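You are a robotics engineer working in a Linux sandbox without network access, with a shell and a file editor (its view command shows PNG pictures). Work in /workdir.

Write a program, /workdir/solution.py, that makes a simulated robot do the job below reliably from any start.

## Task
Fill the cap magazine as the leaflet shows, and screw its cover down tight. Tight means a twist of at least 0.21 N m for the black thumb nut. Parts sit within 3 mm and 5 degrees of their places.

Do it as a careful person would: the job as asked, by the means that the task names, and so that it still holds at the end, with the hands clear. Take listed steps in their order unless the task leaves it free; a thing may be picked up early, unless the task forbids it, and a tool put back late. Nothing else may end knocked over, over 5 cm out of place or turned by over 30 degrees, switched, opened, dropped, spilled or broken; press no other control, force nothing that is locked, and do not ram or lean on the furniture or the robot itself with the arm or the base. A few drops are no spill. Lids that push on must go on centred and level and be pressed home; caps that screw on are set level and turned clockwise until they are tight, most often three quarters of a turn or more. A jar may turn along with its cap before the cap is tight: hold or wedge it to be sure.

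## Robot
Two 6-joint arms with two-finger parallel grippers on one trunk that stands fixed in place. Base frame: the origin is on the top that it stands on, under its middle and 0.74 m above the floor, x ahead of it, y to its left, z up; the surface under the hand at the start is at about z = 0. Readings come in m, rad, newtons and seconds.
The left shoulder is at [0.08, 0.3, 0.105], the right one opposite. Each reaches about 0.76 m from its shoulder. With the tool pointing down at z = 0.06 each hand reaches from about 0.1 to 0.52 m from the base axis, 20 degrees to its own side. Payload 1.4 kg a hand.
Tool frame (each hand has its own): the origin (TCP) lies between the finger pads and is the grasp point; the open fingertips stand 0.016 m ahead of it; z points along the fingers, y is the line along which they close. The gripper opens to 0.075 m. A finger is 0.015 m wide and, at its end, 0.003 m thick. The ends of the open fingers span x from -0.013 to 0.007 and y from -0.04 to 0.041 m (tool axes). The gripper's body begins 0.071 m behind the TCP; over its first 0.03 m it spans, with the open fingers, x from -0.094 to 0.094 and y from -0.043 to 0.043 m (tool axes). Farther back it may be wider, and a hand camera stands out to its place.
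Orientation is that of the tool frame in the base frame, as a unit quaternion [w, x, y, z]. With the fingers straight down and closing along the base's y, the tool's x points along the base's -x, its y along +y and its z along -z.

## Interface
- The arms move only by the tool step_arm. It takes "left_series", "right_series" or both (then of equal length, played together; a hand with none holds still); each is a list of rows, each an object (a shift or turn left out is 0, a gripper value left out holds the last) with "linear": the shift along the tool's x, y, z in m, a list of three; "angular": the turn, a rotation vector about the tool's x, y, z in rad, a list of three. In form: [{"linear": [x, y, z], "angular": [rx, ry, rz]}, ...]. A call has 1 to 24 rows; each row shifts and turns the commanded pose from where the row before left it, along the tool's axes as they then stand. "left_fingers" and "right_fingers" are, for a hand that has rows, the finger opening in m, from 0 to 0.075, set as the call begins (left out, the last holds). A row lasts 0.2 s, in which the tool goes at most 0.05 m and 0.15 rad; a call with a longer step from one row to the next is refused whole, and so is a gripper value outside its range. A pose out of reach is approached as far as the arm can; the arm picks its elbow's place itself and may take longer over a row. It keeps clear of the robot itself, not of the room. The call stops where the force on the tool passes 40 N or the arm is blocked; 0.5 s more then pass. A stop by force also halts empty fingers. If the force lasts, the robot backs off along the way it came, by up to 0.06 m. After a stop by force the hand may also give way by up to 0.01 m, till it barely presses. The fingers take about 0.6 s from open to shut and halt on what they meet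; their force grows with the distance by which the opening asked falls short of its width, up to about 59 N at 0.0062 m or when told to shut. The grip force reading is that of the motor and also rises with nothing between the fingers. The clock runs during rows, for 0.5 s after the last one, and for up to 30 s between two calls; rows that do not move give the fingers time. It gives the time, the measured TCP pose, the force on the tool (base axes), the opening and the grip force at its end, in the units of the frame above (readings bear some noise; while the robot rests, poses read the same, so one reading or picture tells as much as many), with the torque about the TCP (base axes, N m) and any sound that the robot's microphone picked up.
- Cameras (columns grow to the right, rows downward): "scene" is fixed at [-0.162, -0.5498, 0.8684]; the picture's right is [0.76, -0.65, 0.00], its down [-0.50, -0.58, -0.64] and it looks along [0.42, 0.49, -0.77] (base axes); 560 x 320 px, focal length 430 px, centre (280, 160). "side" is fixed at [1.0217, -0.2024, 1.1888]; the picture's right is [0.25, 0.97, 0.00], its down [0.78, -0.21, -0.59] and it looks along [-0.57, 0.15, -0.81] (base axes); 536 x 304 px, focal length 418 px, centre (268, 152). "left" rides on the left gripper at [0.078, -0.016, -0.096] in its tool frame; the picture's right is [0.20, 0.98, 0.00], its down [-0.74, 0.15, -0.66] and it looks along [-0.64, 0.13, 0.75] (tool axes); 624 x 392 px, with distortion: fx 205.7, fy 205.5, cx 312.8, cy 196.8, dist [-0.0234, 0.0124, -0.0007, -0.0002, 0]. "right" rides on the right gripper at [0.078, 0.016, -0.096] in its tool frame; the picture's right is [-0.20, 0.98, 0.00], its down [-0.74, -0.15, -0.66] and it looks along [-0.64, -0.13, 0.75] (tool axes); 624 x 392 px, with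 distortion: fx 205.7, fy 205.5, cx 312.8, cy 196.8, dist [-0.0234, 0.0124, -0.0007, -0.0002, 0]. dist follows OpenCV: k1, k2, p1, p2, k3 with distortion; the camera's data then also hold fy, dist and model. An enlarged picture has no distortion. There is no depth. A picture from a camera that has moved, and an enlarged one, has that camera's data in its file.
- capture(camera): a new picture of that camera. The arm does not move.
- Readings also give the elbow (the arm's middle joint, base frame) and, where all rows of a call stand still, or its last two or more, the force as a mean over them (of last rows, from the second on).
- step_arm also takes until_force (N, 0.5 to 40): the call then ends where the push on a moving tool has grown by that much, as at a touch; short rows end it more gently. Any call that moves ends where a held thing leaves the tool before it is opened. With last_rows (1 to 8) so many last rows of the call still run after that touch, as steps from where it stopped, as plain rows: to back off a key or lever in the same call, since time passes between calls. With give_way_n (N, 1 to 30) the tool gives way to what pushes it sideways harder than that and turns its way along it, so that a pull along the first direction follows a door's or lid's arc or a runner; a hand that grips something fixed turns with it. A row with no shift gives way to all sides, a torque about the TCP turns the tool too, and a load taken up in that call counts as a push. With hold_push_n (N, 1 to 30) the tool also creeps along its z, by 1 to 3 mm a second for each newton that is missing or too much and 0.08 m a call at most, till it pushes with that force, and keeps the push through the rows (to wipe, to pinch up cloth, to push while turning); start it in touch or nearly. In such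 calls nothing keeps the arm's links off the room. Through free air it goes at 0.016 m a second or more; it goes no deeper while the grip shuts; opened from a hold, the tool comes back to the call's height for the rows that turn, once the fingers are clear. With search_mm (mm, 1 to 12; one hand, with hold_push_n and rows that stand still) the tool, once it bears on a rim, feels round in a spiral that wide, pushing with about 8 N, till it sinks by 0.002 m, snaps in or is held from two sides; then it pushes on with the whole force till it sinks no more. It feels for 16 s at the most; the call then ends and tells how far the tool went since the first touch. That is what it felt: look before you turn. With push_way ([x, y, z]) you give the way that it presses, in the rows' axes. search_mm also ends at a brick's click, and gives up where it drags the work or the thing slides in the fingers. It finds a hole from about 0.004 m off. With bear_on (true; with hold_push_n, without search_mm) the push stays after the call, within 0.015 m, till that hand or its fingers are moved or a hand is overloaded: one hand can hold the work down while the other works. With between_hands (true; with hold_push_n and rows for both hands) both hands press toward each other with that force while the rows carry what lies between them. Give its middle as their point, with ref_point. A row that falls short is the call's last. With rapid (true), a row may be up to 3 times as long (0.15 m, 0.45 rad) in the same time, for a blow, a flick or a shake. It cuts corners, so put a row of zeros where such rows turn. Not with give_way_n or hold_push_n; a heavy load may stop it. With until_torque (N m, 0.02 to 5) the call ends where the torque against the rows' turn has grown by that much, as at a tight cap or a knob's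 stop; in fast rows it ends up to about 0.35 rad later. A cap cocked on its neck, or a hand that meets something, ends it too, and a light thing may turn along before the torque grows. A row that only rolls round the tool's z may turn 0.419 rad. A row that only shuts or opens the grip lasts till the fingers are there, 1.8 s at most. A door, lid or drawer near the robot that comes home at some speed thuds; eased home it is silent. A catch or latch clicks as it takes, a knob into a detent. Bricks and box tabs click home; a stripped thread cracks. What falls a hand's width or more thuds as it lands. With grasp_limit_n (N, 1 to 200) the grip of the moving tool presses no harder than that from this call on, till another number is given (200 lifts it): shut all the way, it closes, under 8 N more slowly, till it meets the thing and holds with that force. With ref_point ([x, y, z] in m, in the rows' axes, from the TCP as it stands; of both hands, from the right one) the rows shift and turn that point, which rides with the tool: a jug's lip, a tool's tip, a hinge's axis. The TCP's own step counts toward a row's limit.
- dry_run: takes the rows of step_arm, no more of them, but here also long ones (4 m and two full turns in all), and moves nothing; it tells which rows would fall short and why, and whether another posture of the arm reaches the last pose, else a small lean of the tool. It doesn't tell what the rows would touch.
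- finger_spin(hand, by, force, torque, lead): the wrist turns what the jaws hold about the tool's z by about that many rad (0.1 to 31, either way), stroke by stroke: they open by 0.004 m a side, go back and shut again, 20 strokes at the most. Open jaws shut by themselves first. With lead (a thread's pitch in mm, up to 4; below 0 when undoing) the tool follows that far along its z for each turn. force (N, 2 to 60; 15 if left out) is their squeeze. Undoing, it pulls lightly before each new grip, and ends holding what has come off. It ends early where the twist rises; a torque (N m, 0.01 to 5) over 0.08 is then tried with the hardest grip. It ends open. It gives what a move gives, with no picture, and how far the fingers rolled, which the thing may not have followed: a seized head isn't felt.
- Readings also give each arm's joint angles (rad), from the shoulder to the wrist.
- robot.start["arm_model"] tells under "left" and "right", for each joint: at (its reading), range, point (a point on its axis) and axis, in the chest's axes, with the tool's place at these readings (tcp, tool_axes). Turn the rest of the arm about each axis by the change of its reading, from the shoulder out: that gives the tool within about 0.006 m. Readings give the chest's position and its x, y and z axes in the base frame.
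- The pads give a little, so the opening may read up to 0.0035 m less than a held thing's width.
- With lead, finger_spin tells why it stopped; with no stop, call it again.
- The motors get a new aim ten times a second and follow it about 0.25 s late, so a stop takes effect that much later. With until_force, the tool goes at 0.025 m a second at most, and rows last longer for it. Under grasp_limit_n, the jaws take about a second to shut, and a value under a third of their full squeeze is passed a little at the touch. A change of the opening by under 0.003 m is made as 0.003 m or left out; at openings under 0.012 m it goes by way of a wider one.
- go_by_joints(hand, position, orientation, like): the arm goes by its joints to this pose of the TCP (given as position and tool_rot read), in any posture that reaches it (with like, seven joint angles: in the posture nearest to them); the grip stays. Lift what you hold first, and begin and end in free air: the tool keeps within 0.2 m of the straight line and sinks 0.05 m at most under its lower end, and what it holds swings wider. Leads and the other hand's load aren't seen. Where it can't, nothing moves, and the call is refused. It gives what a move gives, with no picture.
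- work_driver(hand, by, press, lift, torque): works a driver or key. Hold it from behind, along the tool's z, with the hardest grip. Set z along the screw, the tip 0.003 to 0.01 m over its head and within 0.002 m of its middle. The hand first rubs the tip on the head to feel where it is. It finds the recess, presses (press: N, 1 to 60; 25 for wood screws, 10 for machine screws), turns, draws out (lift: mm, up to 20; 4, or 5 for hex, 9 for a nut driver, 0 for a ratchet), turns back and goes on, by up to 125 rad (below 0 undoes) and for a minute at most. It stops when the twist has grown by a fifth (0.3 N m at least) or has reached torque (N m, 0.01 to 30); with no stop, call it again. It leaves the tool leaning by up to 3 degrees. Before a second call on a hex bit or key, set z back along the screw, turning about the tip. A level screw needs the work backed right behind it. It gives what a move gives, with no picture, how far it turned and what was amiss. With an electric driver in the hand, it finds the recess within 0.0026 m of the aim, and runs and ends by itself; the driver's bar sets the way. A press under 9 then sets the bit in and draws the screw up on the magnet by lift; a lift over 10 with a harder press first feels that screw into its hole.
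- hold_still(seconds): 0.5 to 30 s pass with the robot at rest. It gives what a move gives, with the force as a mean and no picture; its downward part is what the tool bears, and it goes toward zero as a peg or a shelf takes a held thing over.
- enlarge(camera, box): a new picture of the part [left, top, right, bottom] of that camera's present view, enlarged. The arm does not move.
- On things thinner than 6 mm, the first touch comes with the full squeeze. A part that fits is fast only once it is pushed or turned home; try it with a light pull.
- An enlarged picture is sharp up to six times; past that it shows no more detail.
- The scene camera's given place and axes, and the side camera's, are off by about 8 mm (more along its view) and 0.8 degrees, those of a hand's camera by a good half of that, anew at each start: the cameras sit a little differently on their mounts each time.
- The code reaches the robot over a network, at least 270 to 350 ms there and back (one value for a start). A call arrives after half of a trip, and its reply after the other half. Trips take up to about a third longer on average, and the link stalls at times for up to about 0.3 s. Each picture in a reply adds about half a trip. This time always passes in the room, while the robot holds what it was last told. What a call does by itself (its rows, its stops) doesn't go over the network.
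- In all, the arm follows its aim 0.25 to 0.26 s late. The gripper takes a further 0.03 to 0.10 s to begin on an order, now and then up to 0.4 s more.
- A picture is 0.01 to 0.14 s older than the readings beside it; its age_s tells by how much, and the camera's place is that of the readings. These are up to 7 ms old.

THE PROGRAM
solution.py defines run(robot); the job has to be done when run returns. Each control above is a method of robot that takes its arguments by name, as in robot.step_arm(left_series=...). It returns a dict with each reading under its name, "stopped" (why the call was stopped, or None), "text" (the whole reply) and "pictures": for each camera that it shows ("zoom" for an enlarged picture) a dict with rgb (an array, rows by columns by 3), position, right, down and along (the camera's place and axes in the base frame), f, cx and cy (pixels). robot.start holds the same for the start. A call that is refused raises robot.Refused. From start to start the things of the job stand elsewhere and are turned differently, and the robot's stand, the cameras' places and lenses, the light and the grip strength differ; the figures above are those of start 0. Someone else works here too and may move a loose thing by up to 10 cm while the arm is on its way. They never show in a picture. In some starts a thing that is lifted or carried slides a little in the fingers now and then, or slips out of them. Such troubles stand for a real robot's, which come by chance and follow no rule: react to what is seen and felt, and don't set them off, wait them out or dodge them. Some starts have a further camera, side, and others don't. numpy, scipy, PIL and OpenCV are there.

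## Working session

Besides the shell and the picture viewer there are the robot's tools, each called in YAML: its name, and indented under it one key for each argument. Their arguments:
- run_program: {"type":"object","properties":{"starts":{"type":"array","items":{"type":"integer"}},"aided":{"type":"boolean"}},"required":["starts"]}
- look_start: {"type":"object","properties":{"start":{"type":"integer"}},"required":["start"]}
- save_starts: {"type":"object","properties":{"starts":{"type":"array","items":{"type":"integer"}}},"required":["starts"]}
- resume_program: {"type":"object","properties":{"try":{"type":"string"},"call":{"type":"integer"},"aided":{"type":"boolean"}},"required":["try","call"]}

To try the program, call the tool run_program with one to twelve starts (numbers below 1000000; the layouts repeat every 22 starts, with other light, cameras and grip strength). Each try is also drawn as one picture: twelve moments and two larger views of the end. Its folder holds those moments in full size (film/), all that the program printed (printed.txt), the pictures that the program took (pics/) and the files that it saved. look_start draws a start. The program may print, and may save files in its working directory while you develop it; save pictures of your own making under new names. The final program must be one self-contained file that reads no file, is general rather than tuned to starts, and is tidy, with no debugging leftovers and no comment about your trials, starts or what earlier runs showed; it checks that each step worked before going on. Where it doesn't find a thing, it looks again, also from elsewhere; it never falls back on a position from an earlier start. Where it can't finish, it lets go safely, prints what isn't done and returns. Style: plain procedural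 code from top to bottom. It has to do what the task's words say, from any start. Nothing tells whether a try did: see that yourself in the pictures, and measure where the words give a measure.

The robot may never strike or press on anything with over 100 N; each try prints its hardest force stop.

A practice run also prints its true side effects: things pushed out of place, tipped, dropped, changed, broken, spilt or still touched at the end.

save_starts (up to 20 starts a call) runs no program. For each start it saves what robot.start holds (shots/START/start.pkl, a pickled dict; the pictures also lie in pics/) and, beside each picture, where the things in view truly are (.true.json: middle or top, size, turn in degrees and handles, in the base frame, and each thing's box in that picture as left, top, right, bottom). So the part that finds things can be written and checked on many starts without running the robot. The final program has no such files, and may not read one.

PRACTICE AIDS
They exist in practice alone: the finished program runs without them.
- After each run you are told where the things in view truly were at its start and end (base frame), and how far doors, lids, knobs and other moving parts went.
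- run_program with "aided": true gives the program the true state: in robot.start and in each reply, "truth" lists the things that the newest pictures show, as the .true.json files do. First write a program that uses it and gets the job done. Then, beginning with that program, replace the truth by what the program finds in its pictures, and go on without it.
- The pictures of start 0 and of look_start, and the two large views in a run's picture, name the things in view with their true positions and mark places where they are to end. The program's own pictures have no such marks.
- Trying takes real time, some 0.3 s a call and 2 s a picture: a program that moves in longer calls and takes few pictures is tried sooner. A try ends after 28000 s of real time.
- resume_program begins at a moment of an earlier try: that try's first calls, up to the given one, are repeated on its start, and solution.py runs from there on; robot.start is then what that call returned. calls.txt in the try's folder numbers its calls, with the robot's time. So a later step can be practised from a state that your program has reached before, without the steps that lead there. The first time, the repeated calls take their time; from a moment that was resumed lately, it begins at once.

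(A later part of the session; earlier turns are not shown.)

View /tmp/m.png

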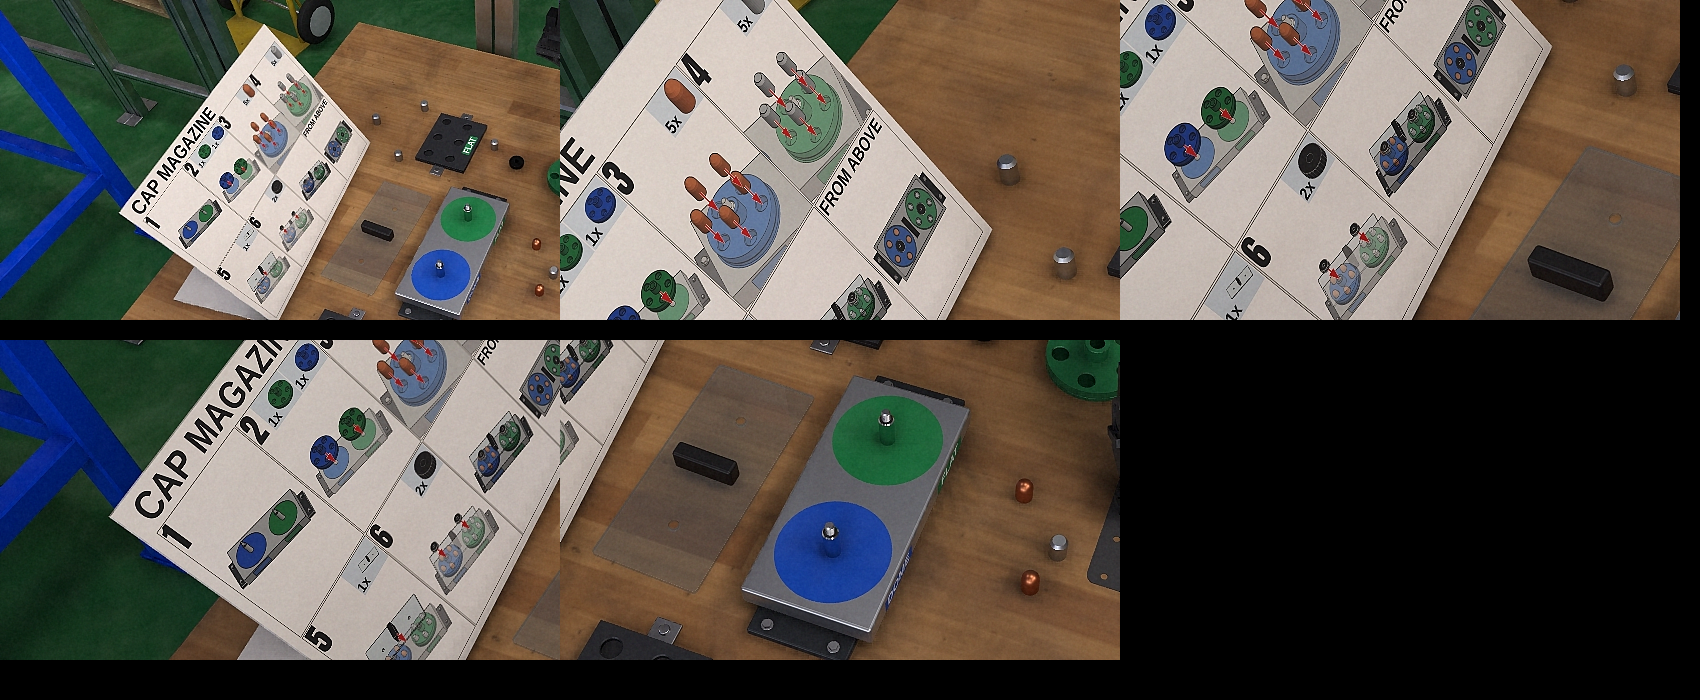

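```bash
cd /workdir; mkdir -p dev; cat > /tmp/k.py <<'EOF'
import pickle, numpy as np
from scipy.spatial.transform import Rotation as Ro
np.set_printoptions(precision=4,suppress=True,linewidth=150)
def zero(m,q):
    pts=np.array(m['point'],float);ax=np.array(m['axis'],float);tcp=np.array(m['tcp']);A=np.array(m['tool_axes']).T
    for j in range(7):
        if j==2: continue
        R=Ro.from_rotvec(ax[j]/np.linalg.norm(ax[j])*(q[j]-m['at'][j])).as_matrix();p=pts[j].copy()
        pts[j+1:]=(pts[j+1:]-p)@R.T+p;ax[j+1:]=ax[j+1:]@R.T;tcp=R@(tcp-p)+p;A=R@A
    return pts,ax,tcp,A
for s in (0,2,7):
    d=pickle.load(open(f'shots/{s}/start.pkl','rb'))
    for h in('left','right'):
        m=d['arm_model'][h]
        pts,ax,tcp,A=zero(m,[0,0,0,np.pi/2,np.pi/2,np.pi/2,0])
        print(s,h);print(np.hstack([pts,ax])[[0,1,3,4,5,6]]) if s==0 or h=='right' else None;print(tcp,A.ravel())
        R=Ro.from_quat(np.roll(d[h+'_tool_rot'],-1)).as_matrix();p=d['pictures'][h]
        print('cam',R.T@(p['position']-np.array(d[h+'_position'])),R.T@p['right'],R.T@p['down'],R.T@p['along'],p['f'],p['cx'],p['cy'],p['dist'])
for s in range(22):
    d=pickle.load(open(f'shots/{s}/start.pkl','rb'))
    print(s,[(p['f'],p['fy'],p['cx'],p['cy'],p['dist'][0]) for p in(d['pictures']['left'],d['pictures']['right'])], d['left_position'],d['right_position'], d['left_tool_rot'],d['right_tool_rot'])
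EOF
python3 /tmp/k.py
```

```text
0 left
[[ 0.06    0.3    -0.0409  0.      0.     -1.    ]
 [ 0.08    0.2999  0.     -0.0001  1.      0.    ]
 [ 0.08    0.2999  0.2641 -0.0001  1.     -0.    ]
 [ 0.325   0.3     0.324  -0.0001  1.      0.    ]
 [ 0.3645  0.3001  0.25    1.      0.0001 -0.    ]
 [ 0.3249  0.3     0.2147  0.     -0.      1.    ]]
[0.281  0.3    0.0837] [-1.     -0.0001 -0.     -0.0001  1.      0.     -0.      0.0001 -1.    ]
cam [ 0.0786 -0.0164 -0.0971] [ 0.2006  0.9797 -0.0004] [-0.7386  0.151  -0.657 ] [-0.6436  0.1322  0.754 ] 205.7 312.8 196.8 [-0.0234  0.0124 -0.0007 -0.0002  0.    ]
0 right
[[ 0.06   -0.3    -0.0409  0.      0.      1.    ]
 [ 0.08   -0.2999  0.     -0.      1.      0.    ]
 [ 0.08   -0.3     0.264  -0.      1.     -0.    ]
 [ 0.3249 -0.2999  0.324  -0.      1.     -0.    ]
 [ 0.3645 -0.3     0.25   -1.     -0.      0.0001]
 [ 0.325  -0.3     0.2147 -0.0001 -0.0001 -1.    ]]
[ 0.281  -0.3     0.0837] [-1.      0.     -0.0001 -0.      1.     -0.0001  0.0001  0.     -1.    ]
cam [ 0.0782  0.0168 -0.0964] [-0.2053  0.9787 -0.0011] [-0.7382 -0.1556 -0.6564] [-0.6426 -0.1339  0.7545] 205.7 312.8 196.8 [-0.0234  0.0124 -0.0007 -0.0002  0.    ]
2 left
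[0.281  0.3001 0.0838] [-1.     -0.0001  0.     -0.0001  1.     -0.     -0.0001 -0.     -1.    ]
cam [ 0.0782 -0.0163 -0.0969] [ 0.2027  0.9793 -0.0018] [-0.739   0.1518 -0.6565] [-0.6425  0.1344  0.7544] 205.7 312.8 196.8 [-0.0234  0.0124 -0.0007 -0.0002  0.    ]
2 right
[[ 0.06   -0.3    -0.0409  0.      0.      1.    ]
 [ 0.08   -0.2999  0.     -0.0001  1.      0.    ]
 [ 0.08   -0.3     0.264  -0.0001  1.      0.    ]
 [ 0.325  -0.2999  0.3241 -0.0001  1.      0.    ]
 [ 0.3645 -0.3     0.25   -1.     -0.0001  0.0001]
 [ 0.3249 -0.3     0.2147 -0.0001  0.0001 -1.    ]]
[ 0.281  -0.3     0.0837] [-1.     -0.0001 -0.0001 -0.0001  1.      0.0001  0.0002  0.0001 -1.    ]
cam [ 0.0789  0.0159 -0.096 ] [-0.2021  0.9794 -0.0016] [-0.7397 -0.1538 -0.6551] [-0.6417 -0.1311  0.7556] 205.7 312.8 196.8 [-0.0234  0.0124 -0.0007 -0.0002  0.    ]
7 left
[0.2809 0.3    0.0837] [-1.     -0.     -0.      0.      1.     -0.      0.0001 -0.     -1.    ]
cam [ 0.0784 -0.0164 -0.0971] [0.2021 0.9793 0.0007] [-0.7378  0.1526 -0.6576] [-0.6441  0.1324  0.7534] 205.7 312.8 196.8 [-0.0234  0.0124 -0.0007 -0.0002  0.    ]
7 right
[[ 0.06   -0.3    -0.0409  0.      0.      1.    ]
 [ 0.08   -0.3     0.     -0.      1.      0.    ]
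 [ 0.08   -0.3     0.2641 -0.      1.      0.    ]
 [ 0.325  -0.3     0.324  -0.      1.      0.    ]
 [ 0.3645 -0.3     0.2501 -1.     -0.     -0.    ]
 [ 0.3249 -0.3     0.2148  0.0001  0.0001 -1.    ]]
[ 0.281  -0.3     0.0838] [-1.     -0.0001  0.0001 -0.      1.      0.0001 -0.0001  0.0001 -1.    ]
cam [ 0.0779  0.0156 -0.0962] [-0.2021  0.9794  0.0019] [-0.7385 -0.1511 -0.6571] [-0.6433 -0.1341  0.7537] 205.7 312.8 196.8 [-0.0234  0.0124 -0.0007 -0.0002  0.    ]
0 [(205.7, 205.5, 312.8, 196.8, np.float64(-0.0234)), (205.7, 205.5, 312.8, 196.8, np.float64(-0.0234))] [0.3973, 0.2966, 0.1184] [0.3958, -0.2966, 0.1253] [-0.01, -0.001, 1.0, -0.002] [-0.018, 0.006, 1.0, 0.001]
1 [(205.7, 205.5, 312.8, 196.8, np.float64(-0.0234)), (205.7, 205.5, 312.8, 196.8, np.float64(-0.0234))] [0.3974, 0.2963, 0.1121] [0.3984, -0.2963, 0.1192] [-0.01, 0.0, 1.0, -0.003] [-0.017, 0.0, 1.0, 0.003]
2 [(205.7, 205.5, 312.8, 196.8, np.float64(-0.0234)), (205.7, 205.5, 312.8, 196.8, np.float64(-0.0234))] [0.3989, 0.296, 0.1119] [0.1889, -0.6289, 0.118] [-0.006, 0.001, 1.0, -0.004] [0.002, 0.002, 1.0, -0.008]
3 [(205.7, 205.5, 312.8, 196.8, np.float64(-0.0234)), (205.7, 205.5, 312.8, 196.8, np.float64(-0.0234))] [0.3994, 0.2963, 0.1056] [0.3985, -0.2961, 0.1189] [-0.006, 0.0, 1.0, -0.004] [-0.011, -0.001, 1.0, 0.003]
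4 [(205.7, 205.5, 312.8, 196.8, np.float64(-0.0234)), (205.7, 205.5, 312.8, 196.8, np.float64(-0.0234))] [0.3981, 0.2967, 0.1124] [0.1884, -0.63, 0.1177] [-0.008, -0.001, 1.0, -0.002] [0.0, 0.002, 1.0, -0.01]
5 [(205.7, 205.5, 312.8, 196.8, np.float64(-0.0234)), (205.7, 205.5, 312.8, 196.8, np.float64(-0.0234))] [0.398, 0.296, 0.1118] [0.3984, -0.2963, 0.1179] [-0.008, 0.0, 1.0, -0.003] [-0.016, -0.001, 1.0, 0.003]
6 [(205.7, 205.5, 312.8, 196.8, np.float64(-0.0234)), (205.7, 205.5, 312.8, 196.8, np.float64(-0.0234))] [0.3991, 0.2966, 0.1087] [0.3985, -0.2966, 0.119] [-0.007, 0.0, 1.0, -0.003] [-0.016, 0.0, 1.0, 0.003]
7 [(205.7, 205.5, 312.8, 196.8, np.float64(-0.0234)), (205.7, 205.5, 312.8, 196.8, np.float64(-0.0234))] [0.3946, 0.2966, 0.1231] [0.3958, -0.2972, 0.1262] [-0.016, -0.001, 1.0, -0.003] [-0.018, 0.002, 1.0, 0.002]
8 [(205.7, 205.5, 312.8, 196.8, np.float64(-0.0234)), (205.7, 205.5, 312.8, 196.8, np.float64(-0.0234))] [0.3979, 0.2961, 0.115] [0.3963, -0.2961, 0.1218] [-0.009, 0.0, 1.0, -0.004] [-0.018, -0.003, 1.0, 0.005]
9 [(205.7, 205.5, 312.8, 196.8, np.float64(-0.0234)), (205.7, 205.5, 312.8, 196.8, np.float64(-0.0234))] [0.3989, 0.2963, 0.1119] [0.3989, -0.2972, 0.1186] [-0.007, -0.001, 1.0, -0.003] [-0.014, -0.009, 1.0, 0.004]
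10 [(205.7, 205.5, 312.8, 196.8, np.float64(-0.0234)), (205.7, 205.5, 312.8, 196.8, np.float64(-0.0234))] [0.3978, 0.2962, 0.112] [0.3991, -0.2967, 0.1181] [-0.01, -0.001, 1.0, -0.003] [-0.014, 0.002, 1.0, 0.002]
11 [(205.7, 205.5, 312.8, 196.8, np.float64(-0.0234)), (205.7, 205.5, 312.8, 196.8, np.float64(-0.0234))] [0.3925, 0.2957, 0.1136] [0.3985, -0.2966, 0.1194] [-0.019, 0.0, 1.0, -0.004] [-0.014, 0.001, 1.0, 0.003]
12 [(205.7, 205.5, 312.8, 196.8, np.float64(-0.0234)), (205.7, 205.5, 312.8, 196.8, np.float64(-0.0234))] [0.3978, 0.2961, 0.1108] [0.3979, -0.296, 0.117] [-0.008, 0.001, 1.0, -0.003] [-0.017, -0.003, 1.0, 0.003]
13 [(205.7, 205.5, 312.8, 196.8, np.float64(-0.0234)), (205.7, 205.5, 312.8, 196.8, np.float64(-0.0234))] [0.3979, 0.2963, 0.1127] [0.399, -0.2973, 0.119] [-0.009, 0.0, 1.0, -0.003] [-0.014, 0.0, 1.0, 0.001]
14 [(205.7, 205.5, 312.8, 196.8, np.float64(-0.0234)), (205.7, 205.5, 312.8, 196.8, np.float64(-0.0234))] [0.3968, 0.2966, 0.112] [0.398, -0.2963, 0.1189] [-0.011, -0.001, 1.0, -0.004] [-0.016, 0.0, 1.0, 0.003]
15 [(205.7, 205.5, 312.8, 196.8, np.float64(-0.0234)), (205.7, 205.5, 312.8, 196.8, np.float64(-0.0234))] [0.3988, 0.2965, 0.1128] [0.398, -0.2967, 0.1197] [-0.006, -0.001, 1.0, -0.002] [-0.016, 0.0, 1.0, 0.003]
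16 [(205.7, 205.5, 312.8, 196.8, np.float64(-0.0234)), (205.7, 205.5, 312.8, 196.8, np.float64(-0.0234))] [0.3988, 0.2961, 0.1129] [0.3981, -0.2969, 0.1204] [-0.006, 0.0, 1.0, -0.004] [-0.016, 0.0, 1.0, 0.003]
17 [(205.7, 205.5, 312.8, 196.8, np.float64(-0.0234)), (205.7, 205.5, 312.8, 196.8, np.float64(-0.0234))] [0.397, 0.2963, 0.1124] [0.3991, -0.2965, 0.119] [-0.011, 0.0, 1.0, -0.004] [-0.014, 0.0, 1.0, 0.003]
18 [(205.7, 205.5, 312.8, 196.8, np.float64(-0.0234)), (205.7, 205.5, 312.8, 196.8, np.float64(-0.0234))] [0.3981, 0.2965, 0.115] [0.3959, -0.2962, 0.1223] [-0.008, -0.001, 1.0, -0.002] [-0.02, 0.001, 1.0, 0.003]
19 [(205.7, 205.5, 312.8, 196.8, np.float64(-0.0234)), (205.7, 205.5, 312.8, 196.8, np.float64(-0.0234))] [0.3929, 0.2964, 0.1144] [0.3993, -0.2964, 0.1189] [-0.019, 0.0, 1.0, -0.003] [-0.014, 0.0, 1.0, 0.003]
20 [(205.7, 205.5, 312.8, 196.8, np.float64(-0.0234)), (205.7, 205.5, 312.8, 196.8, np.float64(-0.0234))] [0.3978, 0.2961, 0.116] [0.3953, -0.2964, 0.1233] [-0.01, 0.0, 1.0, -0.003] [-0.021, 0.0, 1.0, 0.003]
21 [(205.7, 205.5, 312.8, 196.8, np.float64(-0.0234)), (205.7, 205.5, 312.8, 196.8, np.float64(-0.0234))] [0.3985, 0.2962, 0.1063] [0.397, -0.2964, 0.1212] [-0.007, 0.0, 1.0, -0.004] [-0.017, -0.001, 1.0, 0.004]
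```

```bash
cd /workdir; cat > dev/kin.py <<'EOF'
import numpy as np
from scipy.spatial.transform import Rotation as Ro
np.set_printoptions(precision=4,suppress=True,linewidth=170)
SIDE={'left':1,'right':-1}
LO=np.array([-2.5,-1.53,0.04,-1.535,-1.53,-2.05]);HI=np.array([2.5,2.05,3.05,1.535,1.53,2.05])
def rot(v): return Ro.from_rotvec(v).as_matrix()
def Rz(a): return rot([0,0,a])
def Ry(a): return rot([0,a,0])
def Rx(a): return rot([a,0,0])
DOWN=np.diag([-1.,1,-1])
def T(R=np.eye(3),p=(0,0,0)):
    M=np.eye(4);M[:3,:3]=R;M[:3,3]=p;return M
def joints(r,h):
    a=np.array(r[h+'_joint angles']);s=-SIDE[h]
    return np.array([s*a[0],a[1],a[3],a[4],-s*(a[5]-np.pi/2),-s*a[6]])
def fk(h,q,frames=False):
    F=[]
    M=T(Rz(q[0]),(0.06,0.3*SIDE[h],0.105));F.append(M)
    M=M@T(Ry(q[1]),(0.02,0,0));F.append(M)
    M=M@T(Ry(q[2]-np.pi/2),(0,0,0.264));F.append(M)
    M=M@T(Ry(q[3]-np.pi/2),(0.245,0,0.06));F.append(M)
    M=M@T(Rx(q[4]),(0,0,-0.074));F.append(M)
    M=M@T(Rz(q[5]));F.append(M)
    M=M@T(DOWN,(-0.044,0,-0.1663))
    return (M,F) if frames else M
def ik(h,M):
    R=M[:3,:3];W=M[:3,3]-R@[0.044,0,0.1663]-[0.06,0.3*SIDE[h],0.105]
    q1=np.arctan2(W[1],W[0])
    A=Rz(-q1)@R@DOWN
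    pitch,q5,q6=Ro.from_matrix(A).as_euler('YXZ')
    x=np.hypot(W[0],W[1])-0.02+0.074*np.sin(pitch);z=W[2]+0.074*np.cos(pitch)
    a,b=0.264,np.hypot(.245,.06);d=np.hypot(x,z)
    c=(d*d-a*a-b*b)/(2*a*b)
    if abs(c)>1: return None
    e=np.arccos(c)
    q2=np.arctan2(x,z)-np.arctan2(b*np.sin(e),a+b*np.cos(e))
    q3=e+np.arctan2(.06,.245)
    return np.array([q1,q2,q3,pitch-q2-q3+np.pi,q5,q6])
def ok(q,m=0.03): return q is not None and np.all(q>LO+m) and np.all(q<HI-m) and q[2]>0.24+0.2
def pose(r,h):
    return T(Ro.from_quat(np.roll(r[h+'_tool_rot'],-1)).as_matrix(),r[h+'_position'])
def mount(h):
    s=SIDE[h]
    R=np.array([[0.2022*s,0.9793,0],[-0.7385,0.1525*s,-0.6568],[-0.6432,0.1328*s,0.7541]]).T
    u,_,v=np.linalg.svd(R)
    return T(u@v,(0.0783,-0.0162*s,-0.0965))
def campose(p):
    R=np.array([p['right'],p['down'],p['along']]).T
    u,_,v=np.linalg.svd(R)
    return T(u@v,p['position'])
def diff(A,B):
    return B[:3,3]-A[:3,3], Ro.from_matrix(B[:3,:3]@A[:3,:3].T).as_rotvec()
def tool(p,yaw=0,tilt=0,side=0):
    return T(Rz(yaw)@Ry(-tilt)@Rx(side)@DOWN,p)
def rows(path):
    out=[]
    for A,B in zip(path[:-1],path[1:]):
        D=np.linalg.inv(A)@B
        out.append({'linear':D[:3,3].tolist(),'angular':Ro.from_matrix(D[:3,:3]).as_rotvec().tolist()})
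    return out
def line(A,B,dl=0.04,da=0.12):
    dp,dr=diff(A,B);n=int(max(1,np.ceil(np.linalg.norm(dp)/dl),np.ceil(np.linalg.norm(dr)/da)))
    return [T(rot(dr*k/n)@A[:3,:3],A[:3,3]+dp*k/n) for k in range(n+1)]
def jline(h,A,B,dl=0.04,da=0.12):
    qa,qb=ik(h,A),ik(h,B)
    for n in range(1,200):
        P=[fk(h,qa+(qb-qa)*k/n) for k in range(n+1)]
        if all(np.linalg.norm(diff(a,b)[0])<dl and np.linalg.norm(diff(a,b)[1])<da for a,b in zip(P,P[1:])): return P
EOF
cat > /tmp/k.py <<'EOF'
import sys;sys.path.insert(0,'dev')
from kin import *
import pickle
for s in (0,2):
    d=pickle.load(open(f'shots/{s}/start.pkl','rb'))
    for h in SIDE:
        q=joints(d,h);print(q,ik(h,pose(d,h)),diff(fk(h,q),pose(d,h)), diff(pose(d,h)@mount(h),campose(d['pictures'][h])))
# reach
for tilt in (0,10,20,30):
  for roll in (0,60,90,110):
    s=''
    for z in (0.012,0.05,0.08,0.11,0.14,0.17):
        rs=[r for r in np.arange(0.05,0.8,0.005) if ok(ik('left',tool((0.06+r,0.3,z),np.radians(roll),np.radians(tilt))))]
        s+=f' z{z}: {min(rs):.3f}-{max(rs):.3f}' if rs else f' z{z}: none'
    print(tilt,roll,s)
EOF
python3 /tmp/k.py
```

```text
[-0.007   0.449   1.304   1.41   -0.0038  0.009 ] [-0.0069  0.4478  1.3045  1.4093 -0.0042  0.0088] (array([ 0.    , -0.    ,  0.0003]), array([-0.0004, -0.0014, -0.    ])) (array([-0.0003, -0.0002,  0.0006]), array([ 0.0004, -0.0002, -0.0016]))
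[ 0.007   0.463   1.26    1.456   0.0038 -0.019 ] [ 0.0065  0.4598  1.2627  1.4551  0.0024 -0.0185] (array([-0.0004, -0.0004,  0.0004]), array([-0.0013, -0.0015,  0.0001])) (array([ 0.0001,  0.0006, -0.0001]), array([ 0.0011,  0.0003, -0.0032]))
[-0.007   0.445   1.333   1.375  -0.0088  0.005 ] [-0.0072  0.4452  1.3325  1.3758 -0.0081  0.0051] (array([-0.0001,  0.0001,  0.0001]), array([ 0.0007,  0.0005, -0.0001])) (array([ 0.0001, -0.0001,  0.0004]), array([0.0017, 0.0008, 0.0005]))
[-1.086   0.372   1.412   1.344  -0.0052  1.082 ] [-1.0853  0.3712  1.4104  1.344  -0.004   1.0813] (array([ 0.0006, -0.0001,  0.0006]), array([-0.0016, -0.0022,  0.0001])) (array([-0.0006, -0.0004, -0.0005]), array([0.0021, 0.0019, 0.0001]))
0 0  z0.012: 0.050-0.465 z0.05: 0.050-0.445 z0.08: 0.050-0.425 z0.11: 0.055-0.390 z0.14: 0.100-0.350 z0.17: 0.190-0.260
0 60  z0.012: 0.050-0.485 z0.05: 0.050-0.465 z0.08: 0.050-0.445 z0.11: 0.070-0.415 z0.14: 0.115-0.370 z0.17: 0.210-0.275
0 90  z0.012: 0.050-0.505 z0.05: 0.050-0.485 z0.08: 0.055-0.465 z0.11: 0.090-0.435 z0.14: 0.135-0.390 z0.17: 0.230-0.300
0 110  z0.012: 0.050-0.520 z0.05: 0.050-0.500 z0.08: 0.070-0.480 z0.11: 0.105-0.450 z0.14: 0.155-0.405 z0.17: 0.245-0.315
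10 0  z0.012: 0.050-0.505 z0.05: 0.050-0.495 z0.08: 0.050-0.480 z0.11: 0.050-0.460 z0.14: 0.080-0.435 z0.17: 0.115-0.395
10 60  z0.012: 0.050-0.510 z0.05: 0.050-0.495 z0.08: 0.050-0.475 z0.11: 0.070-0.450 z0.14: 0.105-0.415 z0.17: 0.160-0.360
10 90  z0.012: 0.050-0.505 z0.05: 0.050-0.485 z0.08: 0.065-0.465 z0.11: 0.100-0.430 z0.14: 0.145-0.385 z0.17: none
10 110  z0.012: 0.050-0.500 z0.05: 0.055-0.480 z0.08: 0.085-0.450 z0.11: 0.125-0.415 z0.14: 0.185-0.355 z0.17: none
20 0  z0.012: 0.050-0.550 z0.05: 0.050-0.535 z0.08: 0.050-0.525 z0.11: 0.050-0.510 z0.14: 0.065-0.490 z0.17: 0.090-0.470
20 60  z0.012: 0.050-0.530 z0.05: 0.050-0.515 z0.08: 0.065-0.500 z0.11: 0.085-0.480 z0.14: 0.110-0.455 z0.17: 0.150-0.415
20 90  z0.012: 0.050-0.505 z0.05: 0.060-0.485 z0.08: 0.085-0.460 z0.11: 0.120-0.425 z0.14: 0.170-0.375 z0.17: none
20 110  z0.012: 0.190-0.475 z0.05: 0.190-0.450 z0.08: 0.190-0.415 z0.11: 0.190-0.365 z0.14: none z0.17: none
30 0  z0.012: 0.065-0.595 z0.05: 0.050-0.580 z0.08: 0.050-0.570 z0.11: 0.050-0.555 z0.14: 0.055-0.540 z0.17: 0.070-0.520
30 60  z0.012: 0.055-0.550 z0.05: 0.070-0.535 z0.08: 0.085-0.525 z0.11: 0.105-0.510 z0.14: 0.125-0.490 z0.17: 0.155-0.455
30 90  z0.012: 0.110-0.500 z0.05: 0.110-0.475 z0.08: 0.110-0.450 z0.11: 0.150-0.410 z0.14: 0.215-0.345 z0.17: none
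30 110  z0.012: none z0.05: none z0.08: none z0.11: none z0.14: none z0.17: none
```

```bash
cd /workdir; cat > dev/bot.py <<'EOF'
from kin import *
import pickle
class Bot:
    def __init__(s,robot):
        s.r=robot;s.last=robot.start;s.cmd={h:pose(robot.start,h) for h in SIDE};s.log=[]
    def go(s,h,M,grip=None,joint=False,dl=0.04,da=0.12,pad=0,**kw):
        P=jline(h,s.cmd[h],M,dl,da) if joint else line(s.cmd[h],M,dl,da)
        rs=rows(P)+[{'linear':[0,0,0]}]*pad
        if grip is not None: kw[h+'_fingers']=grip
        for i in range(0,len(rs),24):
            s.last=s.r.step_arm(**{h+'_series':rs[i:i+24]},**kw)
        s.cmd[h]=M
        dp,dr=diff(M,pose(s.last,h))
        print(h,'t',s.last['t'],'cmd',M[:3,3],'err mm',np.round(dp*1e3,1),'deg',np.round(np.degrees(dr),1),'F',s.last[h+'_force'],'op',s.last[h+'_opening'],s.last['stopped'] or '',[k+':'+str(v) for k,v in s.last.items() if 'reach' in k or 'sound' in k])
        return s.last
    def pic(s,c,box=None,tag=''):
        r=s.r.capture(camera=c) if box is None else s.r.enlarge(camera=c,box=box)
        p=list(r['pictures'].values())[0]
        s.log.append(dict(cam=c,box=box,pic=p,state={k:v for k,v in s.last.items() if k not in('pictures','text')},cmd=dict(s.cmd),tag=tag))
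        return p
    def save(s):
        pickle.dump(s.log,open('log.pkl','wb'))
EOF
cat > solution.py <<'EOF'
import sys;sys.path.insert(0,'/workdir/dev')
from bot import *
def run(robot):
    b=Bot(robot)
    A=b.cmd['left']
    for i in range(4):
        b.go('left',A)
    for i in range(3):
        b.go('left',T(p=(0,0,-.03))@A);b.go('left',A)
    for i in range(6):
        b.go('left',T(p=(0,-.001*(i+1),0))@A)
    for i in range(6):
        b.go('left',T(p=(0,-.005+.001*(i),0))@A)
    for i in range(6):
        b.go('left',T(p=(0.001*(i+1),0,0))@A)
    for i in range(6):
        b.go('left',T(p=(0.005-.001*i,0,0))@A)
    b.go('right',tool((0.36,-0.12,0.12),0.0),joint=True)
    b.go('left',tool((0.36,0.14,0.13),-1.57,0.2),joint=True)
    b.pic('left');b.pic('side');b.pic('side',[150,100,400,260]);b.pic('scene',[150,0,400,180])
    b.go('left',tool((0.36,0.2,0.18),-1.57,1.0),joint=True)
    b.pic('left')
    b.go('right',tool((0.36,-0.12,0.12),1.57),joint=True)
    b.pic('left');b.pic('right')
    b.go('right',tool((0.3,-0.3,0.12),0.0),joint=True)
    for p,yaw in [((0.32,0.06,0.1),-0.7),((0.32,0.06,0.13),-1.5),((0.3,0.06,0.1),0),((0.3,0.0,0.1),0),((0.44,0.06,0.08),-.5),((0.22,0.22,0.08),0),((0.22,0.22,0.06),-1.0),((0.38,0.38,0.05),0)]:
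        b.go('left',tool(p,yaw),joint=True,pad=1)
        b.pic('left');b.pic('left',[190,40,460,210])
    b.save()
EOF
```

```text
(no output)
```

run_program:
  starts: [0]

```text
start 0: the program crashed; ended at 69 s after 58 calls; force stops 0; side effects: none; picture: runs/005_start0/film.png
truly, at the start (base frame, m): blue drum middle [0.191, 0.221, 0.015], turned 70.0 degrees; domed weld cap middle [0.518, 0.323, 0.011], turned 180.0 degrees; domed weld cap middle [0.525, 0.225, 0.011], turned -154.0 degrees; domed weld cap middle [0.198, 0.128, 0.011], turned 166.0 degrees; domed weld cap middle [0.361, 0.38, 0.011], turned -142.0 degrees; domed weld cap middle [0.528, 0.076, 0.011], turned -11.0 degrees; green drum middle [0.135, -0.068, 0.015], turned -99.0 degrees; flat weld cap middle [0.286, -0.199, 0.011], turned 97.0 degrees; flat weld cap middle [0.377, -0.412, 0.011], turned -137.0 degrees; flat weld cap middle [0.524, -0.354, 0.011], turned 76.0 degrees; flat weld cap middle [0.149, -0.183, 0.011], turned -4.0 degrees; clear magazine cover middle [0.443, 0.005, 0.013], turned -89.0 degrees; black thumb nut middle [0.237, -0.383, 0.008], turned 175.0 degrees; black thumb nut middle [0.291, -0.269, 0.008], turned 102.0 degrees; leaflet middle [0.654, -0.025, 0.133], turned -90.0 degrees
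truly, at the end (base frame, m): blue drum middle [0.191, 0.221, 0.015], turned 70.0 degrees; domed weld cap middle [0.518, 0.323, 0.011], turned 180.0 degrees; domed weld cap middle [0.525, 0.225, 0.011], turned -154.0 degrees; domed weld cap middle [0.198, 0.128, 0.011], turned 166.0 degrees; domed weld cap middle [0.361, 0.38, 0.011], turned -142.0 degrees; domed weld cap middle [0.528, 0.076, 0.011], turned -11.0 degrees; green drum middle [0.135, -0.068, 0.015], turned -99.0 degrees; flat weld cap middle [0.286, -0.199, 0.011], turned 97.0 degrees; flat weld cap middle [0.377, -0.412, 0.011], turned -137.0 degrees; flat weld cap middle [0.524, -0.354, 0.011], turned 76.0 degrees; flat weld cap middle [0.149, -0.183, 0.011], turned -4.0 degrees; clear magazine cover middle [0.443, 0.005, 0.013], turned -89.0 degrees; black thumb nut middle [0.237, -0.383, 0.008], turned 175.0 degrees; black thumb nut middle [0.291, -0.269, 0.008], turned 102.0 degrees; leaflet middle [0.654, -0.025, 0.133], turned -90.0 degrees
 cmd [0.4033 0.2966 0.1184] err mm [ 0.4 -0.6  0. ] deg [ 0.  -0.1  0. ] F [-7.5, -0.6, -3.8] op 0.075  []
left t 29.6 cmd [0.4023 0.2966 0.1184] err mm [2.1 0.1 0.1] deg [ 0.  -0.3  0.1] F [1.2, -0.5, 0.0] op 0.075  []
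left t 30.7 cmd [0.4013 0.2966 0.1184] err mm [ 2.4 -1.1 -0.9] deg [ 0.  -0.1  0. ] F [1.4, -0.4, 1.0] op 0.075  []
left t 31.7 cmd [0.4003 0.2966 0.1184] err mm [ 2.3 -0.4 -1.4] deg [-0.   0.1 -0. ] F [1.0, -0.9, 0.1] op 0.075  []
left t 32.7 cmd [0.3993 0.2966 0.1184] err mm [ 1.7  0.2 -1.5] deg [0.  0.1 0.1] F [8.3, -1.1, 2.9] op 0.075  []
left t 33.7 cmd [0.3983 0.2966 0.1184] err mm [ 0.8 -0.7 -1.3] deg [-0.   0.2 -0. ] F [8.1, 0.2, 1.6] op 0.075  []
left t 34.7 cmd [0.3973 0.2966 0.1184] err mm [-0.3 -0.5 -1. ] deg [-0.   0.3 -0. ] F [7.0, -0.2, 2.6] op 0.075  []
right t 36.5 cmd [ 0.36 -0.12  0.12] err mm [-0.3 -0.6  0.5] deg [ 0.2  0.3 -0.1] F [-0.5, -0.5, 0.0] op 0.075  []
left t 40.2 cmd [0.36 0.14 0.13] err mm [ 0.8  1.7 -1.2] deg [0.5 0.6 0.2] F [-1.0, 0.8, -0.2] op 0.075  []
left t 44.6 cmd [0.36 0.2  0.18] err mm [ 0.8 -0.6 -2.6] deg [ 0.3  0.  -0. ] F [1.4, -1.5, 3.0] op 0.075  []
right t 48.7 cmd [ 0.36 -0.12  0.12] err mm [ 1.6 -0.8 -1.3] deg [ 0.2  0.3 -0.1] F [3.6, 2.5, 1.5] op 0.075  []
right t 53.3 cmd [ 0.3  -0.3   0.12] err mm [ 1.6 -0.1 -0.6] deg [0.2 0.3 0.3] F [5.5, 1.9, 3.1] op 0.075  []
left t 57.3 cmd [0.32 0.06 0.1 ] err mm [-0.2 -0.5 -0.8] deg [-0.2  0.4 -0.1] F [-1.4, 1.4, -0.2] op 0.075  []
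left t 60.5 cmd [0.32 0.06 0.13] err mm [ 0.6 -0.3 -2.6] deg [0.1 0.2 0.4] F [0.7, 0.3, -0.9] op 0.075  []
left t 65.1 cmd [0.3  0.06 0.1 ] err mm [-1.6 -1.2  0.3] deg [ 0.3  0.2 -0.5] F [5.4, -5.3, 2.2] op 0.075  []
left t 67.4 cmd [0.3 0.  0.1] err mm [0.8 2.1 0.1] deg [-0.3 -0.2 -0.1] F [-1.6, 2.1, -0.6] op 0.075  []
Traceback (most recent call last):
  File "solution.py", line 27, in run
    b.go('left',tool(p,yaw),joint=True,pad=1)
    ~~~~^^^^^^^^^^^^^^^^^^^^^^^^^^^^^^^^^^^^^
  File "/workdir/dev/bot.py", line 7, in go
    P=jline(h,s.cmd[h],M,dl,da) if joint else line(s.cmd[h],M,dl,da)
      ~~~~~^^^^^^^^^^^^^^^^^^^^
  File "/workdir/dev/kin.py", line 67, in jline
    P=[fk(h,qa+(qb-qa)*k/n) for k in range(n+1)]
                ~~^~~
TypeError: unsupported operand type(s) for -: 'NoneType' and 'float'
```

```bash
cd /workdir; head -32 runs/005_start0/printed.txt; ls runs/005_start0/pics; cat > dev/mont.py <<'EOF'
import sys
from PIL import Image
cols=int(sys.argv[1]);fs=sys.argv[2:]
ims=[Image.open(f) for f in fs]
W=max(i.size[0] for i in ims);H=max(i.size[1] for i in ims)
M=Image.new('RGB',(W*cols,H*((len(ims)+cols-1)//cols)))
for k,i in enumerate(ims): M.paste(i,((k%cols)*W,(k//cols)*H))
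M.save('/tmp/m.png')
EOF
cd runs/005_start0/pics; python3 /workdir/dev/mont.py 3 $(ls *.png | grep -v ^000 | head -12)
```

```text
left t 0.9 cmd [0.3973 0.2966 0.1184] err mm [ 0.  -0.2  0. ] deg [0. 0. 0.] F [0.0, -0.3, -0.7] op 0.075  []
left t 2.0 cmd [0.3973 0.2966 0.1184] err mm [ 0.  -0.2  0. ] deg [0. 0. 0.] F [0.1, -0.5, -0.1] op 0.075  []
left t 3.0 cmd [0.3973 0.2966 0.1184] err mm [ 0.  -0.2  0. ] deg [0. 0. 0.] F [-0.8, -1.0, 0.1] op 0.075  []
left t 4.0 cmd [0.3973 0.2966 0.1184] err mm [ 0.  -0.2  0. ] deg [0. 0. 0.] F [0.6, -0.5, 1.1] op 0.075  []
left t 5.0 cmd [0.3973 0.2966 0.0884] err mm [1.8 0.4 4.4] deg [ 0.  -0.2  0. ] F [6.0, 0.4, 2.0] op 0.075  []
left t 6.0 cmd [0.3973 0.2966 0.1184] err mm [ 1.1  0.5 -0.4] deg [0. 0. 0.] F [-4.1, 0.3, -2.9] op 0.075  []
left t 7.0 cmd [0.3973 0.2966 0.0884] err mm [0.3 0.6 2.7] deg [0.  0.1 0.1] F [4.2, -0.9, 2.4] op 0.075  []
left t 8.1 cmd [0.3973 0.2966 0.1184] err mm [-2.3  1.3 -1.4] deg [0.  0.6 0.1] F [-3.8, -0.9, -4.8] op 0.075  []
left t 9.1 cmd [0.3973 0.2966 0.0884] err mm [-1.5 -0.5  0.9] deg [-0.   0.1 -0.1] F [5.9, 0.3, 2.4] op 0.075  []
left t 10.1 cmd [0.3973 0.2966 0.1184] err mm [-2.   0.2 -2.1] deg [-0.   0.5 -0. ] F [-2.9, 0.8, -3.1] op 0.075  []
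left t 11.2 cmd [0.3973 0.2956 0.1184] err mm [-0.9  0.2 -1.9] deg [-0.   0.1 -0.1] F [-0.4, 0.0, -0.7] op 0.075  []
left t 12.3 cmd [0.3973 0.2946 0.1184] err mm [-1.   1.2 -1.8] deg [-0.   0.1 -0.1] F [-1.1, 1.5, -1.3] op 0.075  []
left t 13.3 cmd [0.3973 0.2936 0.1184] err mm [-0.8  0.9 -1.7] deg [-0.   0.1 -0.1] F [-0.4, 0.0, -0.1] op 0.075  []
left t 14.3 cmd [0.3973 0.2926 0.1184] err mm [-0.6  1.8 -0.4] deg [-0.  -0.  -0.1] F [0.5, -0.2, -0.9] op 0.075  []
left t 15.3 cmd [0.3973 0.2916 0.1184] err mm [-0.3  0.7 -0.6] deg [-0.  -0.  -0.1] F [0.8, 0.0, 0.8] op 0.075  []
left t 16.4 cmd [0.3973 0.2906 0.1184] err mm [-0.5  0.5 -0.4] deg [-0.  -0.  -0.1] F [0.6, -0.1, -0.1] op 0.075  []
left t 17.4 cmd [0.3973 0.2916 0.1184] err mm [-0.4  0.  -0.5] deg [0. 0. 0.] F [0.6, 0.0, 0.3] op 0.075  []
left t 18.5 cmd [0.3973 0.2926 0.1184] err mm [-0.4  0.4 -0.5] deg [0.  0.1 0.1] F [-0.2, -0.7, -0.3] op 0.075  []
left t 19.5 cmd [0.3973 0.2936 0.1184] err mm [-0.4 -0.8 -0.4] deg [0.  0.1 0.1] F [0.5, -0.4, 0.2] op 0.075  []
left t 20.5 cmd [0.3973 0.2946 0.1184] err mm [-0.1 -0.4 -0.5] deg [0.  0.  0.1] F [1.3, -0.6, 1.6] op 0.075  []
left t 21.5 cmd [0.3973 0.2956 0.1184] err mm [-1.1 -0.7 -1.8] deg [0.  0.2 0.1] F [0.9, -0.2, 0.0] op 0.075  []
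left t 22.5 cmd [0.3973 0.2966 0.1184] err mm [-1.2 -1.7 -1.8] deg [0.  0.2 0.1] F [1.4, -0.7, 0.4] op 0.075  []
left t 23.5 cmd [0.3983 0.2966 0.1184] err mm [-1.5 -1.5 -0.9] deg [0.  0.1 0.1] F [-2.7, -1.0, -0.9] op 0.075  []
left t 24.6 cmd [0.3993 0.2966 0.1184] err mm [ 0.3 -1.3  0.6] deg [ 0.  -0.2  0.1] F [-3.2, 0.4, -1.0] op 0.075  []
left t 25.6 cmd [0.4003 0.2966 0.1184] err mm [ 0.3 -0.1  0.2] deg [ 0.  -0.3  0.1] F [-2.8, -1.2, -1.2] op 0.075  []
left t 26.6 cmd [0.4013 0.2966 0.1184] err mm [ 0.3 -0.2  0.9] deg [ 0.  -0.3  0.1] F [-2.4, -0.4, -0.4] op 0.075  []
left t 27.6 cmd [0.4023 0.2966 0.1184] err mm [ 0.6 -0.1  0. ] deg [ 0.  -0.2  0.1] F [-2.1, -0.1, -1.1] op 0.075  []
left t 28.6 cmd [0.4033 0.2966 0.1184] err mm [ 0.4 -0.6  0. ] deg [ 0.  -0.1  0. ] F [-7.5, -0.6, -3.8] op 0.075  []
left t 29.6 cmd [0.4023 0.2966 0.1184] err mm [2.1 0.1 0.1] deg [ 0.  -0.3  0.1] F [1.2, -0.5, 0.0] op 0.075  []
left t 30.7 cmd [0.4013 0.2966 0.1184] err mm [ 2.4 -1.1 -0.9] deg [ 0.  -0.1  0. ] F [1.4, -0.4, 1.0] op 0.075  []
left t 31.7 cmd [0.4003 0.2966 0.1184] err mm [ 2.3 -0.4 -1.4] deg [-0.   0.1 -0. ] F [1.0, -0.9, 0.1] op 0.075  []
left t 32.7 cmd [0.3993 0.2966 0.1184] err mm [ 1.7  0.2 -1.5] deg [0.  0.1 0.1] F [8.3, -1.1, 2.9] op 0.075  []
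000_left.json
000_left.png
000_right.json
000_right.png
000_scene.json
000_scene.png
000_side.json
000_side.png
044_left.json
044_left.png
045_side.json
045_side.png
046_zoom.json
046_zoom.png
047_zoom.json
047_zoom.png
049_left.json
049_left.png
052_left.json
052_left.png
053_right.json
053_right.png
057_left.json
057_left.png
058_zoom.json
058_zoom.png
060_left.json
060_left.png
061_zoom.json
061_zoom.png
064_left.json
064_left.png
065_zoom.json
065_zoom.png
067_left.json
067_left.png
068_zoom.json
068_zoom.png
```

View /tmp/m.png

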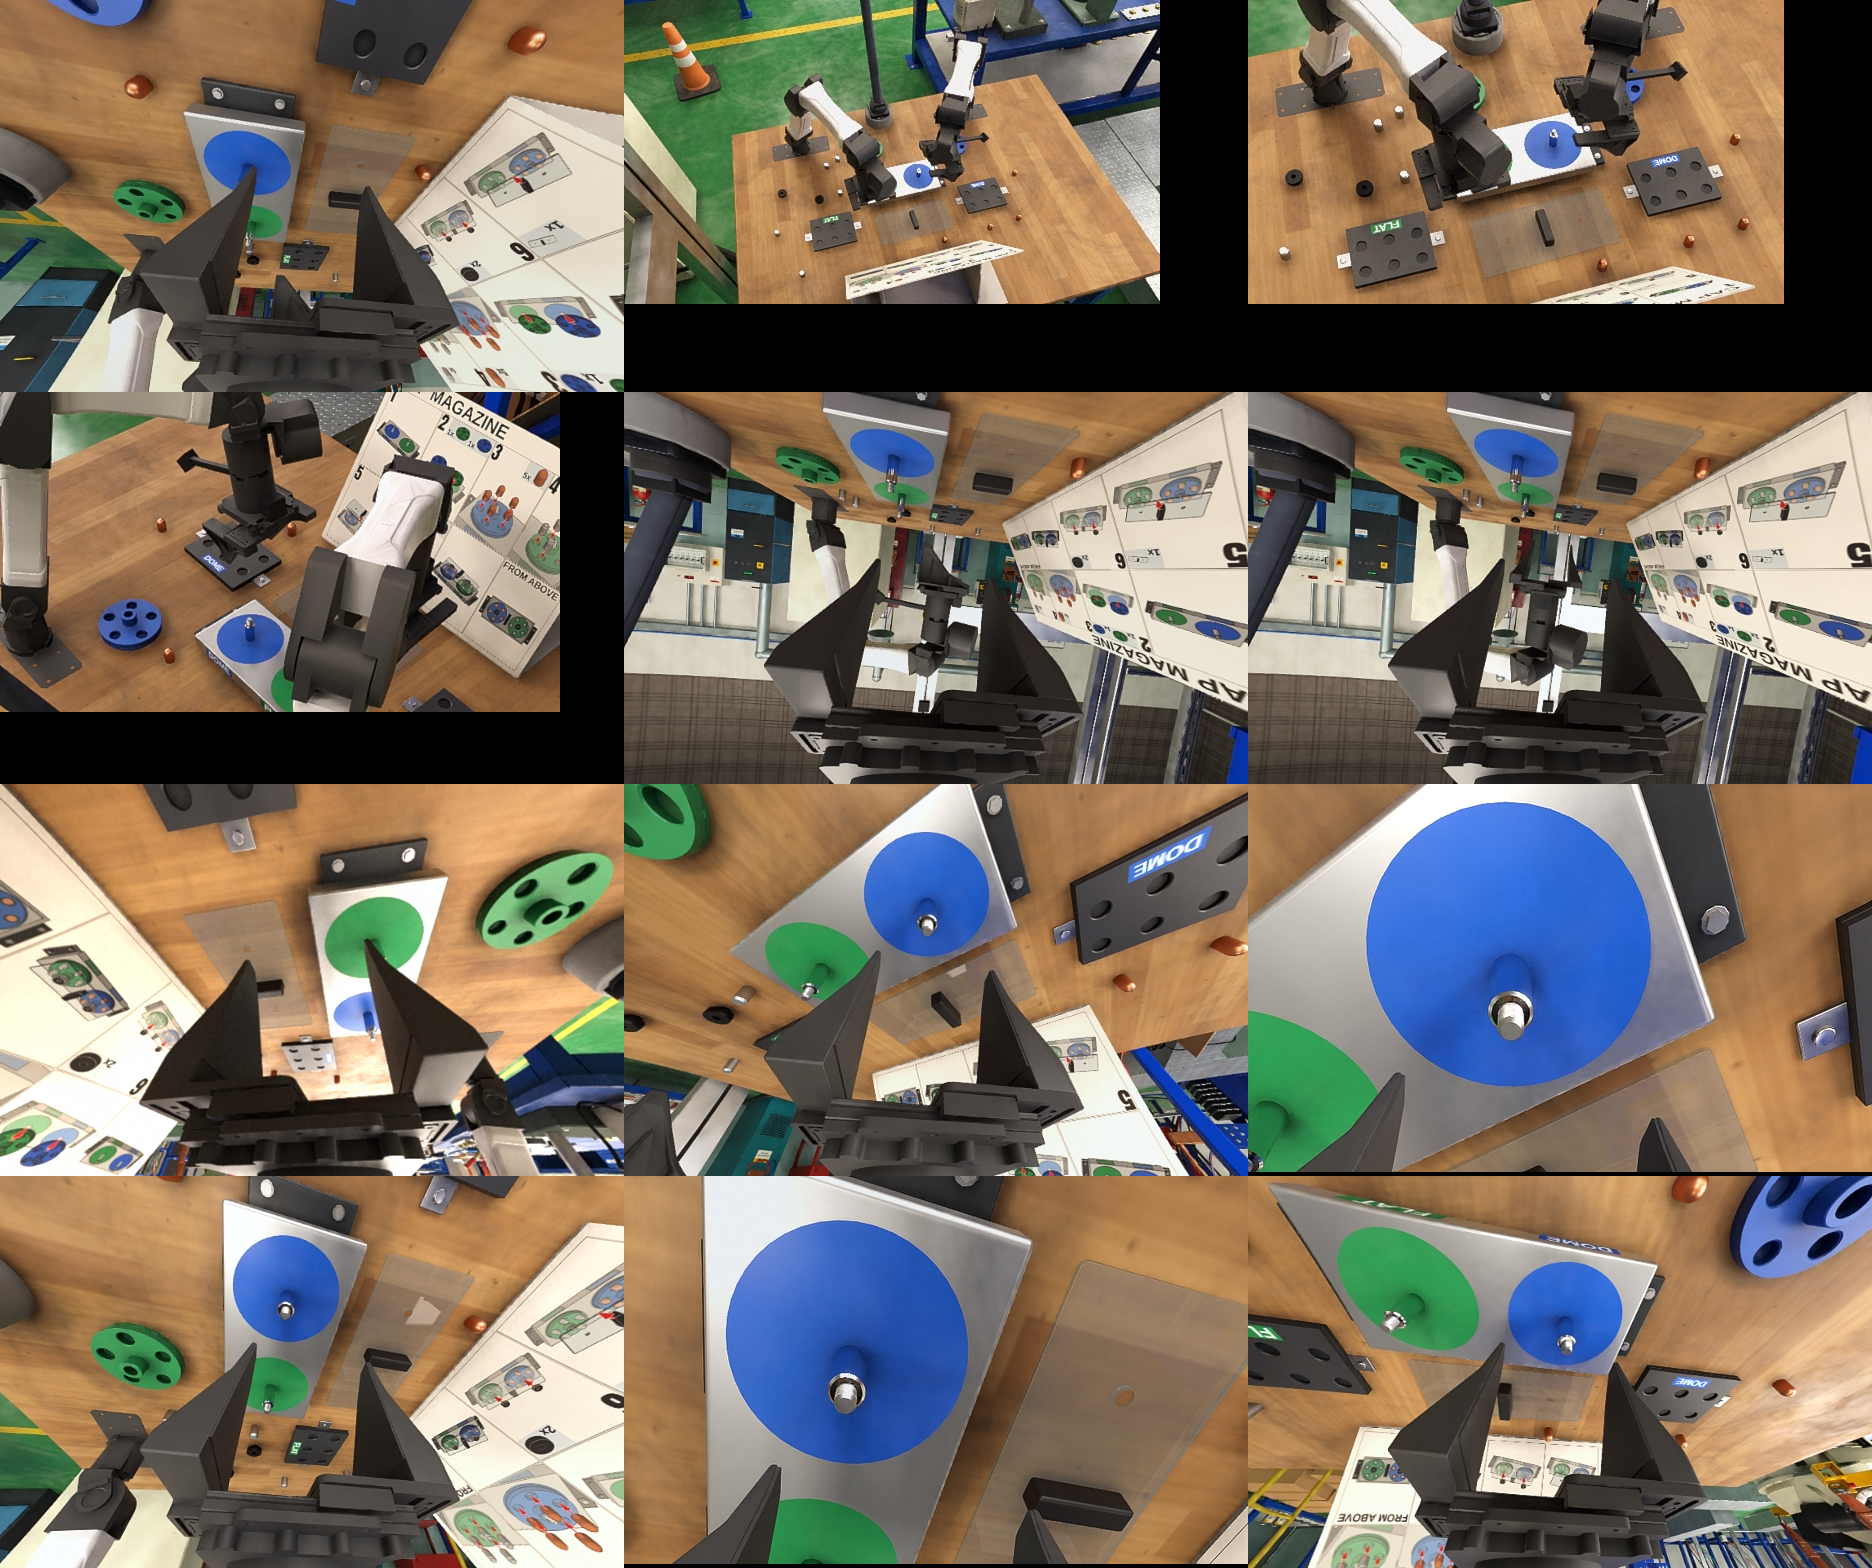

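```bash
cd /workdir; cat > solution.py <<'EOF'
import sys;sys.path.insert(0,'/workdir/dev')
from bot import *
def run(robot):
    b=Bot(robot)
    rng=np.random.default_rng(1)
    for h in SIDE:
        s=SIDE[h];o='left' if h=='right' else 'right'
        b.go(o,tool((0.25,-0.5*s,0.13),-0.8*s),joint=True)
        for g in (0.075,0.045,0.02,0.0):
            b.go(h,b.cmd[h],grip=g,pad=4); b.pic(h,tag='finger'); b.pic(h,[200,110,440,260],tag='finger')
        b.go(h,b.cmd[h],grip=0.075,pad=4)
        n=0
        while n<32:
            x=rng.uniform(0.18,0.46);y=s*rng.uniform(-0.05,0.45);z=rng.uniform(0.06,0.16)
            if abs(y)<0.2 and z<0.12: continue
            if np.hypot(x-.06,y-.3*s)<0.2 or np.hypot(x,y)<0.26: continue
            q1=np.arctan2(y-.3*s,x-.06)
            M=tool((x,y,z),q1+rng.uniform(-1.9,1.9),rng.choice([0,0,rng.uniform(-.3,.35)]))
            if not ok(ik(h,M),0.06): continue
            P=jline(h,b.cmd[h],M)
            if any(p[2,3]<0.11 and abs(p[1,3])<0.18 for p in P) or any(p[2,3]<0.055 for p in P): continue
            b.go(h,M,joint=True,pad=1);b.pic(h,tag='view');n+=1
    b.save()
EOF
```

```text
(no output)
```

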